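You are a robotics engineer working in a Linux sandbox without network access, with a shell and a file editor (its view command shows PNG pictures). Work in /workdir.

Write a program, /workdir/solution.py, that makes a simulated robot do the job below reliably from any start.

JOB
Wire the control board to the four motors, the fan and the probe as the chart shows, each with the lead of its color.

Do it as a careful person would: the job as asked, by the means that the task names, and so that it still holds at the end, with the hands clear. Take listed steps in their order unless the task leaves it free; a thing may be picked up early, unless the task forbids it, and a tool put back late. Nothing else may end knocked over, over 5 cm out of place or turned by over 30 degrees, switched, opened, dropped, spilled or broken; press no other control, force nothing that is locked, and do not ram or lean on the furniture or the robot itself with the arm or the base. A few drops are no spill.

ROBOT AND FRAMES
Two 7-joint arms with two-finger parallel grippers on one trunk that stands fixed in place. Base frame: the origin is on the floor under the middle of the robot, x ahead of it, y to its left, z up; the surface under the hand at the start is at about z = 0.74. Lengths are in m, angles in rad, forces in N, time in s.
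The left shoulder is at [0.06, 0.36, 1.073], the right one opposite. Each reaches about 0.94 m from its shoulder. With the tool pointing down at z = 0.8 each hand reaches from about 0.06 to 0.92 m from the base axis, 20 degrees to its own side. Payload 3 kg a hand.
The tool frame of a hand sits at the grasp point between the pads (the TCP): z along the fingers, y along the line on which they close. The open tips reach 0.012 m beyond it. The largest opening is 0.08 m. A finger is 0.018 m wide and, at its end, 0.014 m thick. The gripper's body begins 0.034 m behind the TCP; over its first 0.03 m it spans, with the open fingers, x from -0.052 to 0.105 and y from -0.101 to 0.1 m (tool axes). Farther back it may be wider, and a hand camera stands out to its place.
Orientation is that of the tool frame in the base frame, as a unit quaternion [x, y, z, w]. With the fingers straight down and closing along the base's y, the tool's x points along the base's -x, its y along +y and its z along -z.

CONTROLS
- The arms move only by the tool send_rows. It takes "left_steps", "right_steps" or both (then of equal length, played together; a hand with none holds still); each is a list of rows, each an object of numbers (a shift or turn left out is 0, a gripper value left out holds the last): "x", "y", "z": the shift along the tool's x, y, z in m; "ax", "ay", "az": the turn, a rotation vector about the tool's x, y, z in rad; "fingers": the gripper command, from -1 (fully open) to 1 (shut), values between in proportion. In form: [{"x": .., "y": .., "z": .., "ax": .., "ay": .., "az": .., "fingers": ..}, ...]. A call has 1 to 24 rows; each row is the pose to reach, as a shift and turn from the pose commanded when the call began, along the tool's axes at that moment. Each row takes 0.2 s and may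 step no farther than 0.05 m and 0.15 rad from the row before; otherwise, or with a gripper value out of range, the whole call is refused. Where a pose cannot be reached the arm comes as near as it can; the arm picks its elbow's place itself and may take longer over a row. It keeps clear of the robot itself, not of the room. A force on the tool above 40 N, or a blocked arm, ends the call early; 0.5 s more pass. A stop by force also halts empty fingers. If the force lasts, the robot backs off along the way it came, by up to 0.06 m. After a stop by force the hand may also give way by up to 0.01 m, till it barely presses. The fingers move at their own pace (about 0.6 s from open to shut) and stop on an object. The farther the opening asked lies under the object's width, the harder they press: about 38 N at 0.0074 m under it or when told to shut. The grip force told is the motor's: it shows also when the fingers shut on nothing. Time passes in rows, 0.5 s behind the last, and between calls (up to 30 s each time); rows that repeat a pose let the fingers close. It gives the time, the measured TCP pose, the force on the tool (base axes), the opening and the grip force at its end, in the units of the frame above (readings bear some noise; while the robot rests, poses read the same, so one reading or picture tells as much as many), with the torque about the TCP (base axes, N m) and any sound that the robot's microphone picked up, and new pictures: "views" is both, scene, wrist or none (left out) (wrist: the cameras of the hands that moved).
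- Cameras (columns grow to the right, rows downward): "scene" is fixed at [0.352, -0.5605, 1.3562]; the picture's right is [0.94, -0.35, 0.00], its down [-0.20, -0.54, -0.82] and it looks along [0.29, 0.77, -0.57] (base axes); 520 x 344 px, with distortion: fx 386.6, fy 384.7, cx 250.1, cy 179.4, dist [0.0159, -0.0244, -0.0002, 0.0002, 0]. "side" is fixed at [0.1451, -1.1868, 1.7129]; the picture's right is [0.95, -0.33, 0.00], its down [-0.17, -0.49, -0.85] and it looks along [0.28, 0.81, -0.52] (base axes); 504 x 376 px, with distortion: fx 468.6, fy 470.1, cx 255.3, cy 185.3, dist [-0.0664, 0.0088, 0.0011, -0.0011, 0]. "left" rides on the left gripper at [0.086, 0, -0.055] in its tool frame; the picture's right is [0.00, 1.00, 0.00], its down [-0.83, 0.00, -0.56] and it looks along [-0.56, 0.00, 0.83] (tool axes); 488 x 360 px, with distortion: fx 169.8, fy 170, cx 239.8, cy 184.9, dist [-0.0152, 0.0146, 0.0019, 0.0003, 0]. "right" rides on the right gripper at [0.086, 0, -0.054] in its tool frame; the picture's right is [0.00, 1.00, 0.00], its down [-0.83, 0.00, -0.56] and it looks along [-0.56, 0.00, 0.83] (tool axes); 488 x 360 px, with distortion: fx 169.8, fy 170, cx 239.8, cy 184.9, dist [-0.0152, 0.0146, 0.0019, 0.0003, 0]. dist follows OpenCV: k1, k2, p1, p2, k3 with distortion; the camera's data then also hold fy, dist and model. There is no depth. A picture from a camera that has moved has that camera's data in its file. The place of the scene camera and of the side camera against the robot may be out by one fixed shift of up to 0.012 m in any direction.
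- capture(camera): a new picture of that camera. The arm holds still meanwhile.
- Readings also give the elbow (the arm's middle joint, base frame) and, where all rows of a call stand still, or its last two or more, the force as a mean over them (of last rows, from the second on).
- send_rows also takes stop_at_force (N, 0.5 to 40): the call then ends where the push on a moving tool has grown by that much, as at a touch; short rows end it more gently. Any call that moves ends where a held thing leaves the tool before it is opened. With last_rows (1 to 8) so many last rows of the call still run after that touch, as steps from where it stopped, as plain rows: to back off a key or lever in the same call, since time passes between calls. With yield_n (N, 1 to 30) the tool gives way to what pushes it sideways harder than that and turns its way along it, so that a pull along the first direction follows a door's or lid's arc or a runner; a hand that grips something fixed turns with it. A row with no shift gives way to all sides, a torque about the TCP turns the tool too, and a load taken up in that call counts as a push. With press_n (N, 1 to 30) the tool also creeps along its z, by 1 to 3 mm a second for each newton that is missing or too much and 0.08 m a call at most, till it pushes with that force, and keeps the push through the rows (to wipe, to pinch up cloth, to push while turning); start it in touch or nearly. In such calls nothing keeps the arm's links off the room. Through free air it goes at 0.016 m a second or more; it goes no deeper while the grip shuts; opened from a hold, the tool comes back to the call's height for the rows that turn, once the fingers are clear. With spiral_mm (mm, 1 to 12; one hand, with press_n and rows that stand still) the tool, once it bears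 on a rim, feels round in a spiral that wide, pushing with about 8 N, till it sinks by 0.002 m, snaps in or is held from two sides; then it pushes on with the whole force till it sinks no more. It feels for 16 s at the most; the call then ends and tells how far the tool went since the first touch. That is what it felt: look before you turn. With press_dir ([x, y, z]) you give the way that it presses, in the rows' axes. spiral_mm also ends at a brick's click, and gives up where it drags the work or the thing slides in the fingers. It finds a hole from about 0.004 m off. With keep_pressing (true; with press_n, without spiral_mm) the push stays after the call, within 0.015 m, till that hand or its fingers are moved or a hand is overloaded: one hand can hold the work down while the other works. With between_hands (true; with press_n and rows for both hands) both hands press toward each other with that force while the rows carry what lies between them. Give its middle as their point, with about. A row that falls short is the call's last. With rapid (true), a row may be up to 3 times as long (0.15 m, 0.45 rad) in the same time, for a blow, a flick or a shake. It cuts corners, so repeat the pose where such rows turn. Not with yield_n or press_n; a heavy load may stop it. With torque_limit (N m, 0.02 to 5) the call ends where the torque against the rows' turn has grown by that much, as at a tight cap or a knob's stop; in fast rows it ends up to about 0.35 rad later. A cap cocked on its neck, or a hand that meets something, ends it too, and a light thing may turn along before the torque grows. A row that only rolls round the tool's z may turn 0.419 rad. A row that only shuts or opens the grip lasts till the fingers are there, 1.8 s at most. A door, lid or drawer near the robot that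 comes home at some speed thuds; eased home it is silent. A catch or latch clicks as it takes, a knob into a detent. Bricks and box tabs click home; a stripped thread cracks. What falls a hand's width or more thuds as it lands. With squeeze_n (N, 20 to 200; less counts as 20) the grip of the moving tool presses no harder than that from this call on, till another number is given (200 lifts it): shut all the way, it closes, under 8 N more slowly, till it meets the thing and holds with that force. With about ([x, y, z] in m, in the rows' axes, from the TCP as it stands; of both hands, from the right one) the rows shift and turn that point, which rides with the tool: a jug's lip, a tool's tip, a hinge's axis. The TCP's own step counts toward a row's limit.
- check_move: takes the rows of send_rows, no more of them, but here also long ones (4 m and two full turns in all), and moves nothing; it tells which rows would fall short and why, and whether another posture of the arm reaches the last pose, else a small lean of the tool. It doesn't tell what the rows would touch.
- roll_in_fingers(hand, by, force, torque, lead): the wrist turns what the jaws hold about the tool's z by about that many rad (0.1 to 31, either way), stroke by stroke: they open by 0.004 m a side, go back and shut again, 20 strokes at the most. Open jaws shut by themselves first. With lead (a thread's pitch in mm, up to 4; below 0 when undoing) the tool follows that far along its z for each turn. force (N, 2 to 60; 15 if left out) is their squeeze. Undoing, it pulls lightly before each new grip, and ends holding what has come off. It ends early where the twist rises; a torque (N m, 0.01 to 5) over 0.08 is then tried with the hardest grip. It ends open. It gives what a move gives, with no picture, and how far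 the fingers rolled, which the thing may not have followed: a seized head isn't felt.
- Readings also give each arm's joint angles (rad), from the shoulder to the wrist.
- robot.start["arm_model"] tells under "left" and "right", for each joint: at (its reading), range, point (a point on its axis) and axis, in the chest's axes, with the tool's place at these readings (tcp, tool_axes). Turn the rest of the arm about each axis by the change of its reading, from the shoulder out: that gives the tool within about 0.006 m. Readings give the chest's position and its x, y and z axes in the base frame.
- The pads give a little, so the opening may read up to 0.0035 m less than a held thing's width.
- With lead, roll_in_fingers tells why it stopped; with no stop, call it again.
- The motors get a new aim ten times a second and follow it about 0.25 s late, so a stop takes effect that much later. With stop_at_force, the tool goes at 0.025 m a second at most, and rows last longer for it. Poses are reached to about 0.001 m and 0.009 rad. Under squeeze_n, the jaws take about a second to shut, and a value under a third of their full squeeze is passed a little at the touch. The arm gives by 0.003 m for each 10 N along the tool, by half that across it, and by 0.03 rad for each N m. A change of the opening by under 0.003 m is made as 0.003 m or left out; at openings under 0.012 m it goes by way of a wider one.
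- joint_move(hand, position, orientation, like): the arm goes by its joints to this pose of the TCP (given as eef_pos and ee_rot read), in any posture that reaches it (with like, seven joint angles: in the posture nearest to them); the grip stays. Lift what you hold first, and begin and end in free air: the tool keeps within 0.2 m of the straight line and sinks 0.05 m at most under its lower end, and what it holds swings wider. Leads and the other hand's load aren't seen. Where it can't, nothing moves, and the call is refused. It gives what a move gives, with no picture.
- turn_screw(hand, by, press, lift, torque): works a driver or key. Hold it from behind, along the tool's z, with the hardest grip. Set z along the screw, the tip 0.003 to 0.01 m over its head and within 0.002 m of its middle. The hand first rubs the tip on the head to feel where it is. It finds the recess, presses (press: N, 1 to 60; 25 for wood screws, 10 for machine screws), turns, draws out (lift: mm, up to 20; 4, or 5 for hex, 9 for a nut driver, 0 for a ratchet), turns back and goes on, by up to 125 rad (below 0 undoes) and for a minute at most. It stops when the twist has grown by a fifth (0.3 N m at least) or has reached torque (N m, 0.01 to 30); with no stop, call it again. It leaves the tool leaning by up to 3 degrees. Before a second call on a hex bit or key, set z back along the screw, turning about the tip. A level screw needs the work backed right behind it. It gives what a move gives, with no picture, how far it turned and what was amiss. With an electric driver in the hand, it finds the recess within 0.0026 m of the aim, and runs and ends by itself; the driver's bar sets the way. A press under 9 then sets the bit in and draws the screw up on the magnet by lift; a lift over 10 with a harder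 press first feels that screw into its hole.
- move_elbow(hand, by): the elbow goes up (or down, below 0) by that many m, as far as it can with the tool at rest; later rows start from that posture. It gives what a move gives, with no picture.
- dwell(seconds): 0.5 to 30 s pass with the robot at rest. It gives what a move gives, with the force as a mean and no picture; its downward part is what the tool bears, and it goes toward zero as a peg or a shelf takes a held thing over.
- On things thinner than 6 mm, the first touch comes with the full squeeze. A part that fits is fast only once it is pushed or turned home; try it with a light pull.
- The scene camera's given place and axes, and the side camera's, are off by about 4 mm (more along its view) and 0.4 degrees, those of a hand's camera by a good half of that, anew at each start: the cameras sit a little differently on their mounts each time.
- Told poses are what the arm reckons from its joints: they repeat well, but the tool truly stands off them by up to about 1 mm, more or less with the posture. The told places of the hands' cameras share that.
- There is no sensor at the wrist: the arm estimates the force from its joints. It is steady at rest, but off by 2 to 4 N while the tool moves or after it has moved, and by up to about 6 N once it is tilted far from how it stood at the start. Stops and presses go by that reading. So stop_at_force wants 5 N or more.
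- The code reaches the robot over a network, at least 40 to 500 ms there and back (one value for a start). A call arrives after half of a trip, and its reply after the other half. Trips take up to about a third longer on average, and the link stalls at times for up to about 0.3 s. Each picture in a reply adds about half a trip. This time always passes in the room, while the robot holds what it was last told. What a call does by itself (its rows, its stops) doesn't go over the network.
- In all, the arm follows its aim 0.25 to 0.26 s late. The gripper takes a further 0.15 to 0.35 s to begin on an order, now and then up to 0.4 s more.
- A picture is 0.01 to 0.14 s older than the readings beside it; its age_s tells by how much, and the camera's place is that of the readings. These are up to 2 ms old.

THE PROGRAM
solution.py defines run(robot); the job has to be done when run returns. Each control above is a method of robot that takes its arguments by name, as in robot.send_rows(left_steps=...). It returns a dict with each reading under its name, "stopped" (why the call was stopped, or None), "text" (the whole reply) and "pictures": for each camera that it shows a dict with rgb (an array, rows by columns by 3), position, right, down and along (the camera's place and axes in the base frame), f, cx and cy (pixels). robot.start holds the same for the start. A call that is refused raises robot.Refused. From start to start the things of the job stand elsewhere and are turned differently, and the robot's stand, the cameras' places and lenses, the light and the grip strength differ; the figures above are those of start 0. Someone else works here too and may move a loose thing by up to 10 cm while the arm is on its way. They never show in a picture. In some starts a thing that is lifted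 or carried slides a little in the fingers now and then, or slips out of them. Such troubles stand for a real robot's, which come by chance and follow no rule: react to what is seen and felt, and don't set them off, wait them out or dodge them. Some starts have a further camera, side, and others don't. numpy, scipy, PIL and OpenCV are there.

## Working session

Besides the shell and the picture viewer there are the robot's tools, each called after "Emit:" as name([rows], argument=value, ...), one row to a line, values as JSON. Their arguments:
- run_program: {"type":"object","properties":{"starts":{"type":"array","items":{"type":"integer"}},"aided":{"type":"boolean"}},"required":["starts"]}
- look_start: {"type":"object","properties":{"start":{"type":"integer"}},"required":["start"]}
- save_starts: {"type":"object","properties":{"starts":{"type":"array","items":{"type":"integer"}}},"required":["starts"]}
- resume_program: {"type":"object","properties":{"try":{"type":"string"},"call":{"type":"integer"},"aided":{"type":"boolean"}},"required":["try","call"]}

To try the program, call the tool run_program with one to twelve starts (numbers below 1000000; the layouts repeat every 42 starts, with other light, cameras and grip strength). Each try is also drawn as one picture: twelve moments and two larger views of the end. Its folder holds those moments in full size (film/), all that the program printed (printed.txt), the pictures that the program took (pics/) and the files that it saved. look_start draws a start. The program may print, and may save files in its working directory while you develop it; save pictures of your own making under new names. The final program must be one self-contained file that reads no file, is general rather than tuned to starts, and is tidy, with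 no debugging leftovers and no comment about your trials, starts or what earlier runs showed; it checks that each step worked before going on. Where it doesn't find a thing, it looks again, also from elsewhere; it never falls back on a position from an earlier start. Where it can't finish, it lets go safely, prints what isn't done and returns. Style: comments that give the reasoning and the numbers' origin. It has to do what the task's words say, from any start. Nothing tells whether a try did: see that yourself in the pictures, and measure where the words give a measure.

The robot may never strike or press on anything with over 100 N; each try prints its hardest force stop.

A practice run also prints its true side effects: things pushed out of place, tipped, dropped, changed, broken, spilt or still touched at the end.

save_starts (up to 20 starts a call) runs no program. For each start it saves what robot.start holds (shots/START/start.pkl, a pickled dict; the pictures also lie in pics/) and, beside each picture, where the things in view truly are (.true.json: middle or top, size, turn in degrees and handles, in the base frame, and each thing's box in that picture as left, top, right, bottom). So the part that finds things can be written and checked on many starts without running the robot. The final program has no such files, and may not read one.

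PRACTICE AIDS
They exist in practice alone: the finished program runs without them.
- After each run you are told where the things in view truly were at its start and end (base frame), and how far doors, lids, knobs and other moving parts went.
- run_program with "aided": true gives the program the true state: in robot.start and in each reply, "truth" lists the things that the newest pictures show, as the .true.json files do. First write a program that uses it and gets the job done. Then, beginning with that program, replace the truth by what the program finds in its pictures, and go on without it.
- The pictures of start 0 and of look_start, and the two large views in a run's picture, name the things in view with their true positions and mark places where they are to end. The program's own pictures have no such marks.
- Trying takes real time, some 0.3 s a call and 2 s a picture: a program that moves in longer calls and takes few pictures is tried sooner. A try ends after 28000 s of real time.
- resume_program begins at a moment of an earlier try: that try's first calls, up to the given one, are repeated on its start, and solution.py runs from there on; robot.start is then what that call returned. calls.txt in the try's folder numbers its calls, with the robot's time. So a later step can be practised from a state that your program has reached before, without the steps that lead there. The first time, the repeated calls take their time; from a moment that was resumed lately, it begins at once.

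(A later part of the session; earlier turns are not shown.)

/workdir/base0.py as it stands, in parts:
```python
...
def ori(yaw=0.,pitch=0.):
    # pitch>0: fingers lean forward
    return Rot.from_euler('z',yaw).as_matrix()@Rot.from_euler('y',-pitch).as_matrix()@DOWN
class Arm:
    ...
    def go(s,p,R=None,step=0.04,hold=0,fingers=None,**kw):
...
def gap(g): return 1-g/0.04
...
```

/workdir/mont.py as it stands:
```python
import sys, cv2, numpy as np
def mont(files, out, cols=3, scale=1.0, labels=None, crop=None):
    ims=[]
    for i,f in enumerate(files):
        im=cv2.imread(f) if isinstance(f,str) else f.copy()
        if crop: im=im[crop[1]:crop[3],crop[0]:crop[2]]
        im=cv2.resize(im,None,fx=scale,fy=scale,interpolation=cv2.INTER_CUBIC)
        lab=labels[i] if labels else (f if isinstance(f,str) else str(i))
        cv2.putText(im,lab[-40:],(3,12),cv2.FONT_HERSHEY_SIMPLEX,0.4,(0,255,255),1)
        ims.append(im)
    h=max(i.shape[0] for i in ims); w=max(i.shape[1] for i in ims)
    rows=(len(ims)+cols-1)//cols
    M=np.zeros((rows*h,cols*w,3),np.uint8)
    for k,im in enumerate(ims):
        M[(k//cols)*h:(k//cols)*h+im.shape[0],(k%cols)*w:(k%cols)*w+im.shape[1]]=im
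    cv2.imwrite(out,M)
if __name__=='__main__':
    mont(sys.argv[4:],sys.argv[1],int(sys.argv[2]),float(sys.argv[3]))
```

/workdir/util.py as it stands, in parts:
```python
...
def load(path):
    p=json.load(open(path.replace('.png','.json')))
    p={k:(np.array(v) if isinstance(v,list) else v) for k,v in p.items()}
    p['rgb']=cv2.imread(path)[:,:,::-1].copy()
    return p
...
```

View /workdir/tmp/m.png

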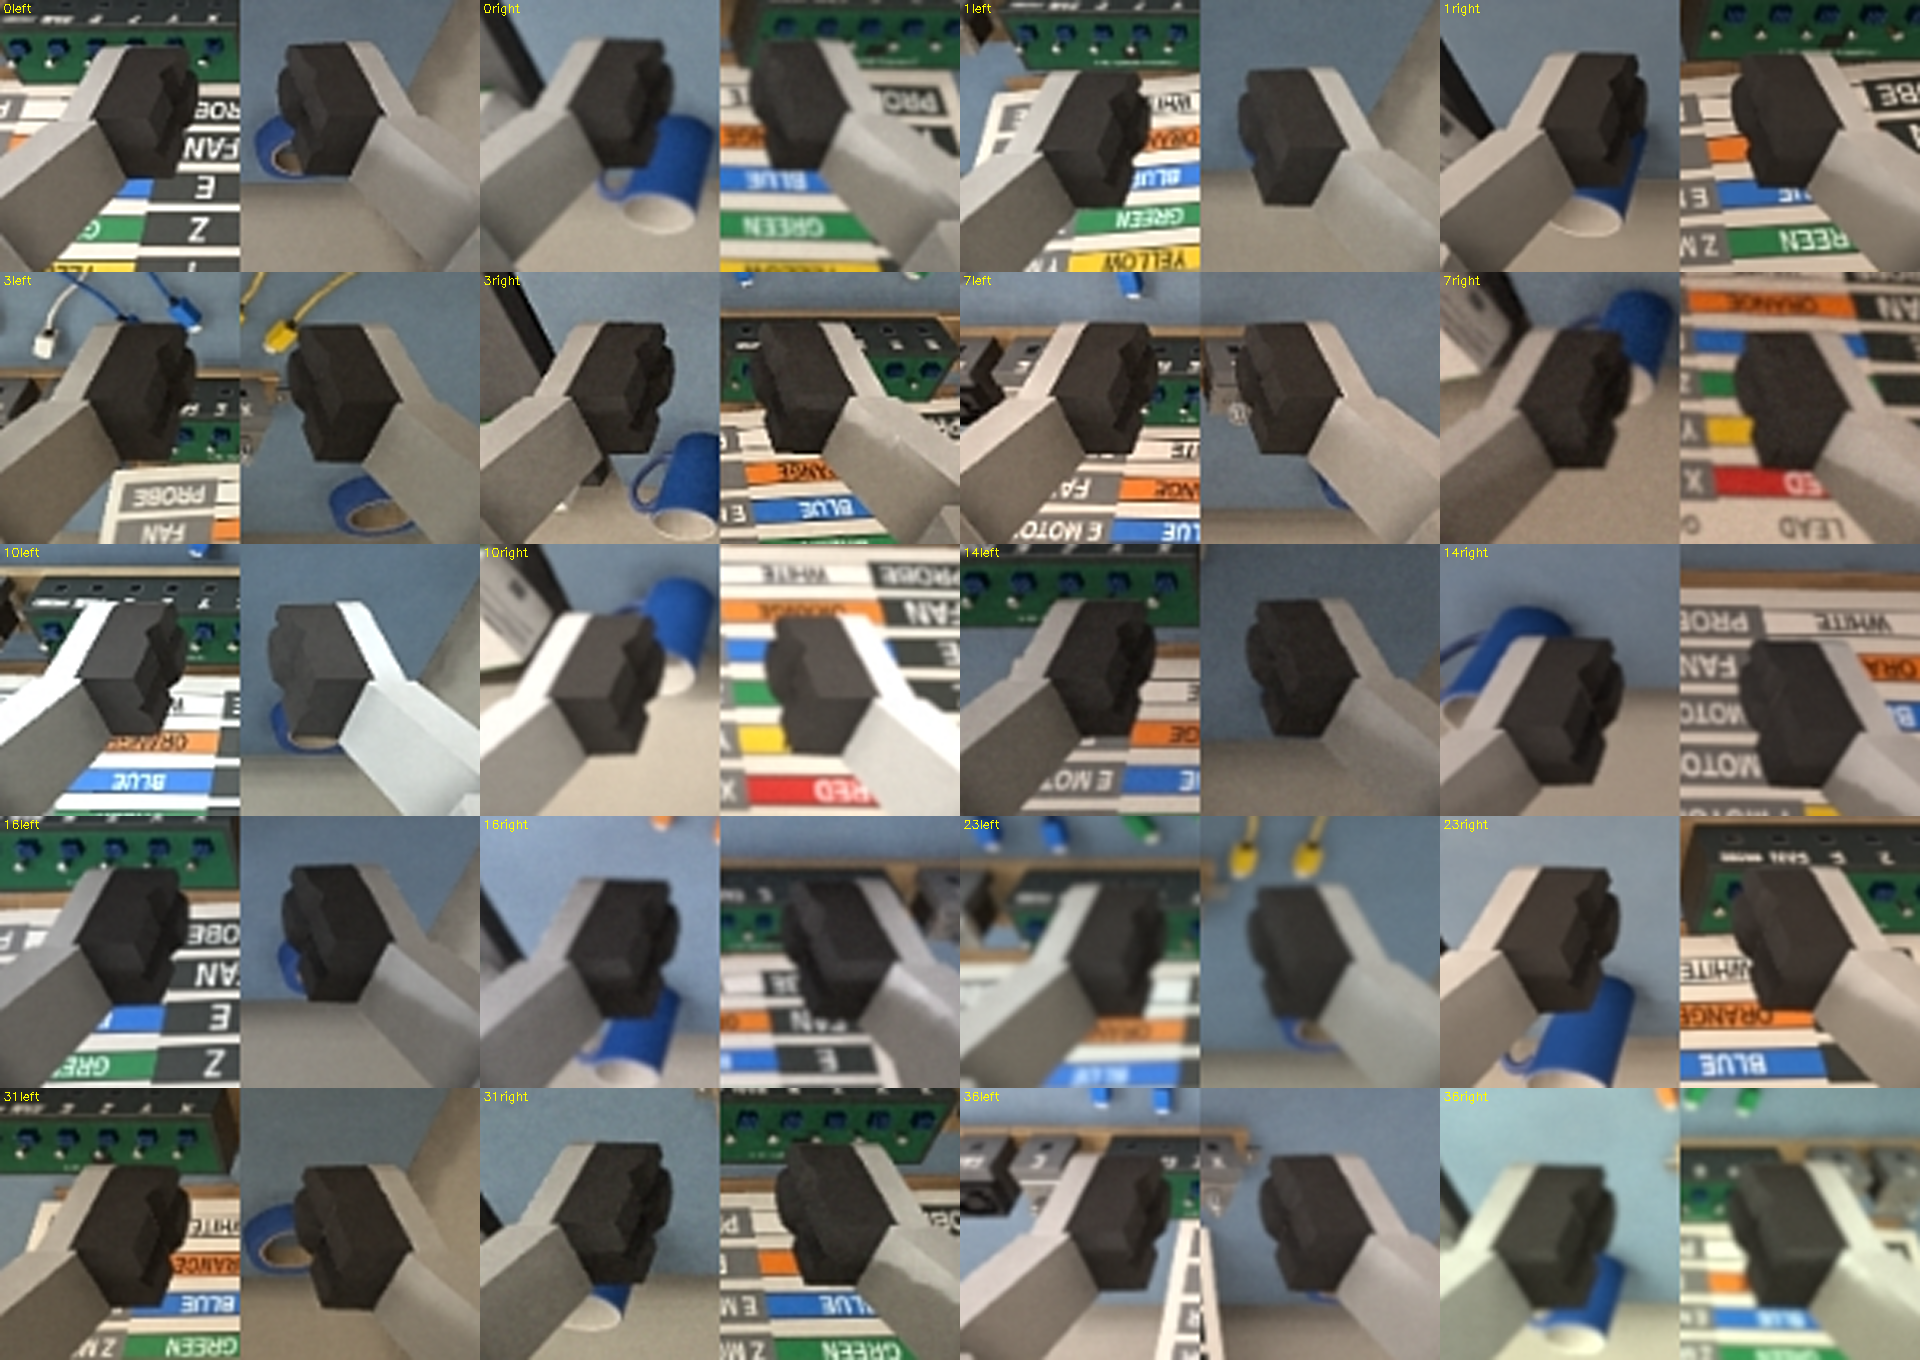

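```bash
cd /workdir; cat > devlog.py <<'EOF'


# ---- development wrapper (not part of the final program)
import pickle as _pk
class _Log:
    def __init__(s, r):
        s._r = r; s.start = r.start; s.Refused = r.Refused; s.n = 0; s.f = open('log.pkl', 'wb'); s._put('start', {}, r.start)
    def _put(s, name, kw, o):
        d = dict(o); d['pictures'] = {c: dict(p, rgb=cv2.imencode('.png', p['rgb'])[1]) for c, p in o.get('pictures', {}).items()}
        _pk.dump((s.n, name, kw, d), s.f); s.f.flush()
    def __getattr__(s, name):
        def call(**kw):
            o = getattr(s._r, name)(**kw); s.n += 1; s._put(name, kw, o); return o
        return call
_run = run
def run(robot):
    import builtins, traceback
    lg = _Log(robot); globals()['print'] = lambda *a: builtins.print(f'[{lg.n}]', *a)
    try:
        _run(lg)
    except Exception:
        builtins.print(traceback.format_exc())
    builtins.print(' ' * 3000)
EOF
cat base0.py > solution.py; cat >> solution.py <<'EOF'
def proj(p,X):
    X=np.asarray(X,float); d=X-p['position']
    z=d@p['along']; x=d@p['right']/z; y=d@p['down']/z
    k1,k2,p1,p2,k3=p['dist']; r2=x*x+y*y; g=1+k1*r2+k2*r2*r2+k3*r2**3
    u=p['f']*x*g+p['cx']; v=p['fy']*y*g+p['cy']
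    bad=(z<=0)|(r2>4)
    return np.stack([np.where(bad,-1e4,u),np.where(bad,-1e4,v)],-1)
def run(robot):
    P=np.radians(15)
    L=Arm(robot,'left'); R=Arm(robot,'right')
    R.go([0.55,-0.25,0.97],ori(0,np.radians(25)),hold=2,views='wrist')
    p=L.go([0.62,0.18,0.97],ori(0,np.radians(25)),hold=2,views='wrist')['pictures']['left']
    v,u=np.mgrid[:400,:550]; m=proj(p,np.stack([1.1-v*.002,0.7-u*.002,0*u+.793],-1)).astype(np.float32)
    im=cv2.remap(p['rgb'],m[...,0],m[...,1],1).astype(float)+5
    g=(im[...,1]>1.35*im[...,0])&(im[...,1]>1.15*im[...,2])
    m=cv2.morphologyEx(g.astype(np.uint8),cv2.MORPH_CLOSE,np.ones((9,9)))
    n,l,st,ce=cv2.connectedComponentsWithStats(m); k=1+st[1:,4].argmax()
    (u,v),(w,h),a=cv2.minAreaRect(np.argwhere(l==k)[:,::-1].astype(np.float32))
    fx,yc=1.1-v*.002-0.044,0.7-u*.002; print('face',fx,yc,w,h,a)
    L.go([fx-0.03,yc-0.02,1.0],ori(0,np.radians(42)),hold=2,views='wrist')
    L.go([fx-0.04,yc,0.88],ori(0,P))
    L.go([fx-0.02,yc,0.825],ori(0,P),hold=2,views='wrist')
    L.go([fx-0.02,yc+0.245,0.825],ori(0,P),hold=2,views='wrist')
    R.go([fx-0.04,yc-0.245,0.88],ori(0,P))
    R.go([fx-0.02,yc-0.245,0.825],ori(0,P),hold=2,views='wrist')
    R.go([fx-0.12,yc-0.3,0.93],ori(0,P),hold=2,views='wrist')
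    L.go([fx-0.12,yc+0.2,0.93],ori(0,P),hold=2,views='wrist')
    for A,name,s in [(L,'red plug',0.09),(R,'white lead',-0.315)]:
        T=[t for t in A.last['truth'] if t['name']==name]
        if 'plug' in name:
            t=min(T,key=lambda t:t['centre'][1]); c=np.array(t['centre']); yaw=np.radians(t['yaw']+90)
        else:
            e=np.array(sorted(sorted(T[0]['corners'])[2:],key=lambda c:c[1])); d=e[1]-e[0]; yaw=np.arctan2(-d[0],d[1]); c=e[0]+0.0243*np.array([np.cos(yaw),np.sin(yaw),0])
        a=np.array([np.cos(yaw),np.sin(yaw),0]); g=np.r_[c[:2],0.758]-0.008*a
        A.go(g+[0,0,0.07],ori(yaw,P),hold=2,fingers=gap(0.028),views='wrist')
        A.go(g,step=0.015,hold=2,views='wrist')
        A.go(g,fingers=1,hold=1,views='wrist')
        A.go(g+[0,0,0.04],step=0.015,hold=1)
        t=np.array([fx-0.0265,yc+s,0.781])
        A.go(t+[-0.03,0,0.02],ori(0,P),step=0.02,hold=1)
        A.go(t+[-0.03,0,0],step=0.02,hold=2,views='wrist')
        A.go(t+[-0.012,0,-0.005],step=0.02,hold=2,views='both')
        if A is L: A.go([fx-0.15,yc+0.2,0.8])
EOF
cat devlog.py >> solution.py
```

```text
(no output)
```

Emit:
run_program(starts=[1,7,10,14,23,31,36,0], aided=true)

```text
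start 1: the program ran to its end; ended at 50 s after 25 calls; force stops 0; side effects: bt red lead a is still touched; bt white lead b is still touched; picture: runs/006_start1/film.png
truly, at the start (base frame, m): red lead middle [0.601, 0.488, 0.743]; red plug middle [0.714, 0.425, 0.747], turned -106.0 degrees; red plug middle [0.731, 0.483, 0.747], turned -106.0 degrees; yellow lead middle [0.554, 0.671, 0.743]; yellow plug middle [0.631, 0.566, 0.747], turned -130.0 degrees; yellow plug middle [0.67, 0.612, 0.747], turned -130.0 degrees; green lead middle [0.614, 0.335, 0.743]; green plug middle [0.736, 0.291, 0.747], turned -96.0 degrees; green plug middle [0.743, 0.351, 0.747], turned -96.0 degrees; blue lead middle [0.604, 0.2, 0.743]; blue plug middle [0.733, 0.213, 0.747], turned -97.0 degrees; blue plug middle [0.725, 0.154, 0.747], turned -98.0 degrees; orange lead middle [0.584, -0.138, 0.743]; orange plug middle [0.696, -0.073, 0.747], turned -73.0 degrees; orange plug middle [0.713, -0.13, 0.747], turned -73.0 degrees; white lead middle [0.542, 0.046, 0.743]
truly, at the end (base frame, m): red lead middle [0.578, 0.457, 0.752]; red plug middle [0.669, 0.427, 0.789], turned -90.0 degrees; red plug middle [0.731, 0.483, 0.747], turned -82.0 degrees; yellow lead middle [0.554, 0.671, 0.743]; yellow plug middle [0.631, 0.566, 0.747], turned -130.0 degrees; yellow plug middle [0.67, 0.612, 0.747], turned -130.0 degrees; green lead middle [0.614, 0.335, 0.743]; green plug middle [0.736, 0.291, 0.747], turned -96.0 degrees; green plug middle [0.743, 0.351, 0.747], turned -96.0 degrees; blue lead middle [0.604, 0.2, 0.743]; blue plug middle [0.733, 0.213, 0.747], turned -97.0 degrees; blue plug middle [0.725, 0.154, 0.747], turned -98.0 degrees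; orange lead middle [0.584, -0.138, 0.743]; orange plug middle [0.696, -0.073, 0.747], turned -73.0 degrees; orange plug middle [0.713, -0.13, 0.747], turned -73.0 degrees; white lead middle [0.614, -0.051, 0.748]

start 7: the program ran to its end; ended at 46 s after 25 calls; force stops 2, the hardest at 40 N; side effects: bt red lead a is still touched; picture: runs/006_start7/film.png
truly, at the start (base frame, m): red lead middle [0.508, 0.295, 0.741]; red plug middle [0.623, 0.272, 0.747], turned -86.0 degrees; red plug middle [0.645, 0.319, 0.747], turned -86.0 degrees; yellow lead middle [0.578, 0.47, 0.743]; yellow plug middle [0.704, 0.498, 0.747], turned -64.0 degrees; yellow plug middle [0.678, 0.552, 0.747], turned -64.0 degrees; green lead middle [0.587, 0.197, 0.743]; green plug middle [0.717, 0.196, 0.747], turned -80.0 degrees; green plug middle [0.702, 0.255, 0.747], turned -78.0 degrees; blue lead middle [0.591, 0.083, 0.743]; blue plug middle [0.743, 0.106, 0.747], turned -91.0 degrees; blue plug middle [0.687, 0.054, 0.747], turned -82.0 degrees; orange lead middle [0.615, -0.141, 0.743]; orange plug middle [0.744, -0.135, 0.747], turned -101.0 degrees; orange plug middle [0.733, -0.194, 0.747], turned -101.0 degrees; white lead middle [0.588, -0.012, 0.744]
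truly, at the end (base frame, m): red lead middle [0.55, 0.348, 0.753]; red plug middle [0.668, 0.378, 0.789], turned -90.0 degrees; red plug middle [0.667, 0.344, 0.747], turned -95.0 degrees; yellow lead middle [0.578, 0.47, 0.743]; yellow plug middle [0.704, 0.498, 0.747], turned -64.0 degrees; yellow plug middle [0.678, 0.552, 0.747], turned -64.0 degrees; green lead middle [0.587, 0.199, 0.743]; green plug middle [0.717, 0.196, 0.747], turned -80.0 degrees; green plug middle [0.702, 0.255, 0.747], turned -82.0 degrees; blue lead middle [0.591, 0.083, 0.743]; blue plug middle [0.743, 0.106, 0.747], turned -91.0 degrees; blue plug middle [0.687, 0.054, 0.747], turned -82.0 degrees; orange lead middle [0.615, -0.141, 0.743]; orange plug middle [0.744, -0.135, 0.747], turned -101.0 degrees; orange plug middle [0.733, -0.194, 0.747], turned -101.0 degrees; white lead middle [0.588, -0.011, 0.744]

start 10: the program ran to its end; ended at 53 s after 25 calls; force stops 0; side effects: bt red lead a is still touched; bt white lead b is still touched; picture: runs/006_start10/film.png
truly, at the start (base frame, m): red lead middle [0.546, 0.407, 0.744]; red plug middle [0.67, 0.37, 0.747], turned -95.0 degrees; red plug middle [0.676, 0.431, 0.747], turned -95.0 degrees; yellow lead middle [0.504, 0.49, 0.744]; yellow plug middle [0.632, 0.507, 0.747], turned -68.0 degrees; yellow plug middle [0.613, 0.564, 0.747], turned -70.0 degrees; green lead middle [0.507, 0.229, 0.744]; green plug middle [0.624, 0.173, 0.747], turned -102.0 degrees; green plug middle [0.637, 0.232, 0.747], turned -103.0 degrees; blue lead middle [0.593, 0.258, 0.743]; blue plug middle [0.719, 0.227, 0.747], turned -117.0 degrees; blue plug middle [0.692, 0.173, 0.747], turned -117.0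 degrees; orange lead middle [0.588, -0.211, 0.743]; orange plug middle [0.703, -0.15, 0.747], turned -75.0 degrees; orange plug middle [0.718, -0.208, 0.747], turned -75.0 degrees; white lead middle [0.594, -0.048, 0.743]
truly, at the end (base frame, m): red lead middle [0.525, 0.41, 0.754]; red plug middle [0.62, 0.377, 0.789], turned -90.0 degrees; red plug middle [0.677, 0.432, 0.747], turned -90.0 degrees; yellow lead middle [0.506, 0.484, 0.744]; yellow plug middle [0.631, 0.504, 0.747], turned -62.0 degrees; yellow plug middle [0.613, 0.564, 0.747], turned -70.0 degrees; green lead middle [0.507, 0.229, 0.744]; green plug middle [0.624, 0.173, 0.747], turned -102.0 degrees; green plug middle [0.637, 0.232, 0.747], turned -103.0 degrees; blue lead middle [0.593, 0.258, 0.743]; blue plug middle [0.719, 0.227, 0.747], turned -117.0 degrees; blue plug middle [0.692, 0.173, 0.747], turned -117.0 degrees; orange lead middle [0.588, -0.211, 0.743]; orange plug middle [0.703, -0.15, 0.747], turned -75.0 degrees; orange plug middle [0.718, -0.208, 0.747], turned -75.0 degrees; white lead middle [0.597, -0.075, 0.747]

start 14: the program ran to its end; ended at 45 s after 25 calls; force stops 0; side effects: bt red lead a is still touched; bt white lead b is still touched; picture: runs/006_start14/film.png
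truly, at the start (base frame, m): red lead middle [0.535, 0.284, 0.744]; red plug middle [0.657, 0.33, 0.747], turned -58.0 degrees; red plug middle [0.623, 0.379, 0.747], turned -57.0 degrees; yellow lead middle [0.468, 0.464, 0.742]; yellow plug middle [0.596, 0.487, 0.747], turned -66.0 degrees; yellow plug middle [0.572, 0.542, 0.747], turned -66.0 degrees; green lead middle [0.504, 0.204, 0.743]; green plug middle [0.628, 0.168, 0.747], turned -93.0 degrees; green plug middle [0.632, 0.227, 0.747], turned -91.0 degrees; blue lead middle [0.554, 0.035, 0.743]; blue plug middle [0.665, 0.102, 0.747], turned -72.0 degrees; blue plug middle [0.683, 0.045, 0.747], turned -72.0 degrees; orange lead middle [0.484, -0.115, 0.743]; orange plug middle [0.611, -0.129, 0.747], turned -107.0 degrees; orange plug middle [0.595, -0.185, 0.747], turned -110.0 degrees; white lead middle [0.491, -0.035, 0.745]
truly, at the end (base frame, m): red lead middle [0.534, 0.308, 0.752]; red plug middle [0.616, 0.378, 0.789], turned -90.0 degrees; red plug middle [0.623, 0.379, 0.747], turned -58.0 degrees; yellow lead middle [0.468, 0.464, 0.742]; yellow plug middle [0.596, 0.487, 0.747], turned -66.0 degrees; yellow plug middle [0.572, 0.542, 0.747], turned -66.0 degrees; green lead middle [0.504, 0.207, 0.744]; green plug middle [0.628, 0.168, 0.747], turned -93.0 degrees; green plug middle [0.63, 0.228, 0.747], turned -101.0 degrees; blue lead middle [0.554, 0.035, 0.743]; blue plug middle [0.665, 0.102, 0.747], turned -72.0 degrees; blue plug middle [0.683, 0.045, 0.747], turned -72.0 degrees; orange lead middle [0.484, -0.115, 0.743]; orange plug middle [0.611, -0.129, 0.747], turned -107.0 degrees; white lead middle [0.562, -0.111, 0.749]; white plug middle [0.622, 0.007, 0.747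], turned -57.0 degrees

start 23: the program ran to its end; ended at 58 s after 25 calls; force stops 0; side effects: bt red lead a is still touched; bt white lead b is still touched; picture: runs/006_start23/film.png
truly, at the start (base frame, m): red lead middle [0.528, 0.329, 0.743]; red plug middle [0.656, 0.305, 0.747], turned -87.0 degrees; red plug middle [0.653, 0.365, 0.747], turned -87.0 degrees; yellow lead middle [0.632, 0.546, 0.743]; yellow plug middle [0.759, 0.516, 0.747], turned -90.0 degrees; yellow plug middle [0.759, 0.576, 0.747], turned -90.0 degrees; green lead middle [0.579, 0.127, 0.743]; green plug middle [0.712, 0.133, 0.747], turned -65.0 degrees; green plug middle [0.687, 0.187, 0.747], turned -65.0 degrees; blue lead middle [0.596, 0.02, 0.744]; blue plug middle [0.723, 0.052, 0.747], turned -93.0 degrees; blue plug middle [0.72, -0.008, 0.747], turned -93.0 degrees; orange lead middle [0.505, -0.099, 0.743]; orange plug middle [0.635, -0.092, 0.747], turned -100.0 degrees; orange plug middle [0.624, -0.151, 0.747], turned -100.0 degrees; white lead middle [0.488, 0.032, 0.743]
truly, at the end (base frame, m): red lead middle [0.524, 0.317, 0.753]; red plug middle [0.63, 0.33, 0.79], turned -90.0 degrees; red plug middle [0.654, 0.367, 0.747], turned -71.0 degrees; yellow lead middle [0.632, 0.546, 0.743]; yellow plug middle [0.759, 0.516, 0.747], turned -90.0 degrees; yellow plug middle [0.759, 0.576, 0.747], turned -90.0 degrees; green lead middle [0.579, 0.127, 0.743]; green plug middle [0.712, 0.133, 0.747], turned -65.0 degrees; green plug middle [0.687, 0.187, 0.747], turned -65.0 degrees; blue lead middle [0.627, -0.069, 0.749]; blue plug middle [0.705, 0.051, 0.747], turned -50.0 degrees; blue plug middle [0.723, -0.007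, 0.747], turned -54.0 degrees; orange lead middle [0.529, -0.114, 0.743]; orange plug middle [0.664, -0.128, 0.747], turned -109.0 degrees; orange plug middle [0.636, -0.161, 0.747], turned -95.0 degrees; white lead middle [0.58, -0.105, 0.748]

start 31: the program ran to its end; ended at 46 s after 25 calls; force stops 0; side effects: bt red lead a is still touched; bt white lead b is still touched; picture: runs/006_start31/film.png
truly, at the start (base frame, m): red lead middle [0.498, 0.356, 0.743]; red plug middle [0.625, 0.333, 0.747], turned -87.0 degrees; red plug middle [0.622, 0.393, 0.747], turned -87.0 degrees; yellow lead middle [0.569, 0.561, 0.743]; yellow plug middle [0.682, 0.497, 0.747], turned -106.0 degrees; yellow plug middle [0.698, 0.555, 0.747], turned -106.0 degrees; green lead middle [0.553, 0.267, 0.743]; green plug middle [0.655, 0.221, 0.747], turned -123.0 degrees; green plug middle [0.688, 0.271, 0.747], turned -123.0 degrees; blue lead middle [0.556, 0.089, 0.743]; blue plug middle [0.661, 0.131, 0.747], turned -60.0 degrees; blue plug middle [0.691, 0.079, 0.747], turned -60.0 degrees; orange lead middle [0.601, -0.294, 0.743]; orange plug middle [0.691, -0.2, 0.747], turned -57.0 degrees; orange plug middle [0.724, -0.25, 0.747], turned -57.0 degrees; white lead middle [0.491, 0.085, 0.743]
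truly, at the end (base frame, m): red lead middle [0.506, 0.355, 0.753]; red plug middle [0.621, 0.381, 0.789], turned -90.0 degrees; red plug middle [0.623, 0.397, 0.747], turned -76.0 degrees; yellow lead middle [0.569, 0.561, 0.743]; yellow plug middle [0.682, 0.497, 0.747], turned -106.0 degrees; yellow plug middle [0.698, 0.555, 0.747], turned -106.0 degrees; green lead middle [0.553, 0.269, 0.743]; green plug middle [0.655, 0.221, 0.747], turned -123.0 degrees; green plug middle [0.685, 0.273, 0.747], turned -128.0 degrees; blue lead middle [0.557, 0.074, 0.743]; blue plug middle [0.661, 0.131, 0.747], turned -60.0 degrees; blue plug middle [0.692, 0.079, 0.747], turned -56.0 degrees; orange lead middle [0.601, -0.294, 0.743]; orange plug middle [0.691, -0.2, 0.747], turned -57.0 degrees; orange plug middle [0.724, -0.25, 0.747], turned -57.0 degrees; white lead middle [0.563, -0.059, 0.747]

start 36: the program ran to its end; ended at 43 s after 25 calls; force stops 0; side effects: bt red lead a is still touched; bt white lead b is still touched; picture: runs/006_start36/film.png
truly, at the start (base frame, m): red lead middle [0.539, 0.266, 0.743]; red plug middle [0.662, 0.303, 0.747], turned -62.0 degrees; red plug middle [0.636, 0.356, 0.747], turned -59.0 degrees; yellow lead middle [0.57, 0.532, 0.743]; yellow plug middle [0.691, 0.484, 0.747], turned -98.0 degrees; yellow plug middle [0.7, 0.543, 0.747], turned -98.0 degrees; green lead middle [0.615, 0.191, 0.744]; green plug middle [0.734, 0.14, 0.747], turned -101.0 degrees; green plug middle [0.745, 0.198, 0.747], turned -96.0 degrees; blue lead middle [0.636, 0.066, 0.743]; blue plug middle [0.765, 0.075, 0.747], turned -99.0 degrees; blue plug middle [0.755, 0.015, 0.747], turned -99.0 degrees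; orange lead middle [0.607, -0.206, 0.743]; orange plug middle [0.73, -0.165, 0.747], turned -85.0 degrees; orange plug middle [0.735, -0.225, 0.747], turned -85.0 degrees; white lead middle [0.514, -0.075, 0.742]
truly, at the end (base frame, m): red lead middle [0.571, 0.264, 0.753]; red plug middle [0.671, 0.33, 0.789], turned -90.0 degrees; red plug middle [0.637, 0.358, 0.747], turned -48.0 degrees; yellow lead middle [0.57, 0.532, 0.743]; yellow plug middle [0.691, 0.484, 0.747], turned -98.0 degrees; yellow plug middle [0.7, 0.543, 0.747], turned -98.0 degrees; green lead middle [0.615, 0.19, 0.744]; green plug middle [0.734, 0.14, 0.747], turned -101.0 degrees; green plug middle [0.745, 0.198, 0.747], turned -96.0 degrees; blue lead middle [0.636, 0.066, 0.743]; blue plug middle [0.765, 0.075, 0.747], turned -99.0 degrees; blue plug middle [0.755, 0.015, 0.747], turned -99.0 degrees; orange lead middle [0.607, -0.206, 0.743]; orange plug middle [0.73, -0.165, 0.747], turned -85.0 degrees; orange plug middle [0.735, -0.225, 0.747], turned -85.0 degrees; white lead middle [0.612, -0.167, 0.747]

start 0: the program ran to its end; ended at 45 s after 25 calls; force stops 0; side effects: bt red lead a is still touched; bt white lead b is still touched; picture: runs/006_start0/film.png
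truly, at the start (base frame, m): red lead middle [0.51, 0.367, 0.743]; red plug middle [0.639, 0.369, 0.747], turned -76.0 degrees; red plug middle [0.625, 0.427, 0.747], turned -76.0 degrees; yellow lead middle [0.472, 0.539, 0.742]; yellow plug middle [0.594, 0.495, 0.747], turned -96.0 degrees; yellow plug middle [0.6, 0.555, 0.747], turned -96.0 degrees; green lead middle [0.516, 0.151, 0.743]; green plug middle [0.641, 0.186, 0.747], turned -61.0 degrees; green plug middle [0.612, 0.239, 0.747], turned -61.0 degrees; blue lead middle [0.582, 0.196, 0.748]; blue plug middle [0.702, 0.161, 0.747], turned -114.0 degrees; blue plug middle [0.677, 0.106, 0.747], turned -114.0 degrees; orange lead middle [0.544, -0.172, 0.743]; orange plug middle [0.666, -0.129, 0.747], turned -84.0 degrees; orange plug middle [0.672, -0.189, 0.747], turned -84.0 degrees; white lead middle [0.479, 0.049, 0.744]
truly, at the end (base frame, m): red lead middle [0.504, 0.368, 0.753]; red plug middle [0.618, 0.378, 0.789], turned -90.0 degrees; red plug middle [0.625, 0.428, 0.747], turned -65.0 degrees; yellow lead middle [0.472, 0.539, 0.742]; yellow plug middle [0.594, 0.495, 0.747], turned -96.0 degrees; yellow plug middle [0.6, 0.555, 0.747], turned -96.0 degrees; green lead middle [0.516, 0.151, 0.743]; green plug middle [0.641, 0.186, 0.747], turned -61.0 degrees; green plug middle [0.612, 0.239, 0.747], turned -61.0 degrees; blue lead middle [0.582, 0.196, 0.748]; blue plug middle [0.702, 0.161, 0.747], turned -114.0 degrees; blue plug middle [0.677, 0.106, 0.747], turned -114.0 degrees; orange lead middle [0.544, -0.172, 0.743]; orange plug middle [0.666, -0.129, 0.747], turned -84.0 degrees; orange plug middle [0.672, -0.189, 0.747], turned -84.0 degrees; white lead middle [0.565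, -0.107, 0.747]
```

```bash
cd /workdir; ls runs; ls runs/006*; cut -c1-170 runs/006*/printed.txt | head -30
```

```text
003_start0
004_start0
005_start0
006_start0
006_start1
006_start10
006_start14
006_start23
006_start31
006_start36
006_start7
runs/006_start0:
calls.txt
film
film.png
log.pkl
pics
printed.txt
solution.py

runs/006_start1:
calls.txt
film
film.png
log.pkl
pics
printed.txt
solution.py

runs/006_start10:
calls.txt
film
film.png
log.pkl
pics
printed.txt
solution.py

runs/006_start14:
calls.txt
film
film.png
log.pkl
pics
printed.txt
solution.py

runs/006_start23:
calls.txt
film
film.png
log.pkl
pics
printed.txt
solution.py

runs/006_start31:
calls.txt
film
film.png
log.pkl
pics
printed.txt
solution.py

runs/006_start36:
calls.txt
film
film.png
log.pkl
pics
printed.txt
solution.py

runs/006_start7:
calls.txt
film
film.png
log.pkl
pics
printed.txt
solution.py
[1] right t 2.0 to [ 0.55 -0.25  0.97] err [0.3 0.  0.1] [-0.003  0.003  0.003] F [-1.2, 1.9, -1.7] [-0.23, -0.43, 0.04] gap 0.08 0.1 None
[2] left t 4.6 to [0.62 0.18 0.97] err [ 0.1  0.2 -0.5] [ 0.002  0.001 -0.002] F [1.3, 0.6, 2.3] [-0.03, 0.27, -0.01] gap 0.08 0.0 None
[2] face 0.7596414794921875 0.1778885498046875 35.74348831176758 108.3370361328125 89.23609924316406
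[3] left t 6.3 to [0.7296 0.1579 1.    ] err [ 0.2 -0.4 -0.5] [-0.001 -0.002  0.002] F [1.4, 0.5, 3.3] [0.17, 0.33, 0.03] gap 0.08 0.1 None
[4] left t 7.9 to [0.7196 0.1779 0.88  ] err [-0.8  0.4 -0.1] [ 0.    -0.001 -0.002] F [1.3, 0.0, 3.1] [0.09, 0.14, 0.07] gap 0.08 0.1 None
[5] left t 9.2 to [0.7396 0.1779 0.825 ] err [ 0.4  0.6 -0.2] [ 0.002  0.001 -0.002] F [2.4, 1.3, 3.4] [-0.17, 0.17, 0.06] gap 0.08 0.1 None
[6] left t 11.7 to [0.7396 0.4229 0.825 ] err [-0.2  0.4  0.2] [ 0.002  0.001 -0.002] F [1.6, -1.1, 3.1] [0.19, 0.2, 0.03] gap 0.08 0.1 None
[7] right t 14.4 to [ 0.7196 -0.0671  0.88  ] err [ 0.2 -1.   1.1] [-0.002 -0.003  0.002] F [-0.4, 1.9, 0.1] [-0.23, -0.04, -0.16] gap 0.08 0.1 None
[8] right t 16.5 to [ 0.7396 -0.0671  0.825 ] err [-0.1  0.4  0.7] [-0.004 -0.003  0.001] F [0.2, -0.4, -2.2] [-0.03, -0.15, 0.07] gap 0.08 0.2 None
[9] right t 18.3 to [ 0.6396 -0.1221  0.93  ] err [-0.1 -0.3  0.3] [-0.002 -0.005  0.002] F [0.3, 1.5, -0.7] [-0.27, -0.07, 0.06] gap 0.08 0.2 None
[10] left t 20.2 to [0.6396 0.3779 0.93  ] err [ 0.2  0.1 -0.5] [ 0.002  0.001 -0.002] F [0.3, 1.1, 3.8] [-0.17, 0.1, -0.03] gap 0.08 0.0 None
[11] left t 21.8 to [0.6312 0.3671 0.828 ] err [ 0.4  0.6 -0.1] [0.    0.001 0.   ] F [2.1, 0.0, 4.7] [-0.08, 0.4, 0.15] gap 0.0285 0.0 None
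[12] left t 23.8 to [0.6312 0.3671 0.758 ] err [-0.   0.6  0.2] [0.    0.001 0.   ] F [1.2, 1.2, 2.4] [-0.05, 0.06, -0.05] gap 0.0285 0.0 None
[13] left t 25.2 to [0.6312 0.3671 0.758 ] err [-0.   0.7  0.2] [0.    0.001 0.   ] F [1.1, 1.3, 2.4] [-0.09, 0.04, -0.06] gap 0.015 37.8 None
[14] left t 26.6 to [0.6312 0.3671 0.798 ] err [-0.1  0.7  0.1] [0.    0.001 0.   ] F [1.6, -0.7, 1.2] [0.23, 0.09, 0.11] gap 0.015 38.4 None
[15] left t 28.8 to [0.7031 0.2679 0.801 ] err [-0.   0.1 -0.3] [ 0.002  0.001 -0.002] F [1.4, 0.7, 6.1] [-0.16, 0.4, 0.06] gap 0.015 37.4 None
[16] left t 30.1 to [0.7031 0.2679 0.781 ] err [-0.   0.2 -0.3] [ 0.002  0.001 -0.002] F [1.3, 1.6, 2.4] [-0.19, 0.22, 0.14] gap 0.015 38.0 None
[17] left t 31.4 to [0.7211 0.2679 0.776 ] err [-0.4  0.7  0.2] [ 0.002  0.001 -0.002] F [-0.8, 2.6, 2.1] [-0.16, -0.08, 0.01] gap 0.015 38.0 None
[18] left t 32.8 to [0.6096 0.3779 0.8   ] err [-0.4 -0.5  0.4] [ 0.     0.001 -0.002] F [3.3, -0.2, -0.3] [0.1, 0.3, 0.13] gap 0.015 38.2 None
[19] right t 34.6 to [ 0.5692 -0.032   0.828 ] err [-0.2  0.1  0.2] [-0.001 -0.001  0.003] F [2.0, -0.4, -2.1] [0.08, -0.03, -0.03] gap 0.0282 0.1 None
[20] right t 36.6 to [ 0.5692 -0.032   0.758 ] err [ 0.4  0.1 -0.1] [-0.001 -0.001  0.003] F [2.1, 0.3, 0.3] [-0.11, -0.11, 0.05] gap 0.0282 0.0 None
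[21] right t 38.0 to [ 0.5692 -0.032   0.758 ] err [ 0.4 -0.   0. ] [-0.001 -0.001  0.003] F [2.2, 0.4, 0.4] [-0.13, -0.1, 0.04] gap 0.015 37.8 None
[22] right t 39.5 to [ 0.5692 -0.032   0.798 ] err [0.2 0.4 0.5] [-0.001 -0.001  0.003] F [0.9, 2.5, -1.0] [-0.26, -0.02, -0.02] gap 0.015 37.8 None
[23] right t 42.0 to [ 0.7031 -0.1371  0.801 ] err [-0.  -0.2  0. ] [ 0.004 -0.001 -0.001] F [-0.5, 1.0, 1.0] [-0.25, -0.18, -0.01] gap 0.015 38.1 None
[24] right t 43.4 to [ 0.7031 -0.1371  0.781 ] err [0.1 0.4 0.4] [ 0.004 -0.001 -0.001] F [1.7, 2.3, -1.8] [-0.28, -0.1, -0.04] gap 0.015 38.0 None
[25] right t 44.6 to [ 0.7211 -0.1371  0.776 ] err [-0.  -0.1  0.2] [ 0.004 -0.001 -0.001] F [1.0, 1.8, -0.3] [-0.36, -0.08, 0.12] gap 0.015 38.1 None
                                                                                                                                                                          
[1] right t 2.5 to [ 0.55 -0.25  0.97] err [-0.8 -0.1 -0.1] [ 0.    -0.001 -0.002] F [1.9, -2.1, -1.7] [0.35, -0.1, 0.03] gap 0.0801 0.0 None
[2] left t 5.4 to [0.62 0.18 0.97] err [ 0.  -0.3 -0.4] [ 0.002  0.001 -0.002] F [1.0, -2.7, 1.0] [0.46, -0.1, 0.07] gap 0.0801 0.1 None
[2] face 0.811 0.22699999999999992 37.0 109.0 90.0
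```

```bash
cd /workdir
cat >> util.py <<'EOF'
def readlog(d):
    out={}
    with open(d+'/log.pkl','rb') as f:
        while True:
            try: n,name,kw,o=pickle.load(f)
            except Exception: break
            for p in o['pictures'].values(): p['rgb']=cv2.imdecode(p['rgb'],1)
            o['_name'],o['_kw']=name,kw; out[n]=o
    return out
def handpic(o):
    for c in ['left','right']:
        if c in o['pictures']: return c,o['pictures'][c]
EOF
python3 - <<'EOF'
from util import *
from mont import mont
L=readlog('runs/006_start23'); M=readlog('runs/006_start10')
ims=[handpic(L[n])[1]['rgb'][::-1,::-1,::-1] for n in [2,3,5,6,10,11,16,17]]+[handpic(M[n])[1]['rgb'][::-1,::-1,::-1] for n in [3,5,8,9,19,20,24,25]]
mont(ims,'tmp/m.png',4,1)
EOF
grep stopped runs/006_start7/printed.txt | cut -c1-250
```

```text
[20] right t 38.4 to [ 0.717  -0.0426  0.758 ] err [ 0.4  1.  10.3] [ 0.002  0.    -0.   ] F [-1.6, 0.2, 2.3] [0.24, 0.01, -0.02] gap 0.0282 0.0 stopped in row 6 (right hand): the force on the tool passed its limit at 40 N (the readings are from afte
[21] right t 39.8 to [ 0.717  -0.0426  0.758 ] err [ 3.3 -0.7 10.5] [-0.    -0.006 -0.002] F [0.0, 0.8, 0.6] [-0.02, -0.04, 0.16] gap 0.0 0.1 stopped in row 2 (right hand): the force on the tool passed its limit at 40 N (the readings are from after t
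```

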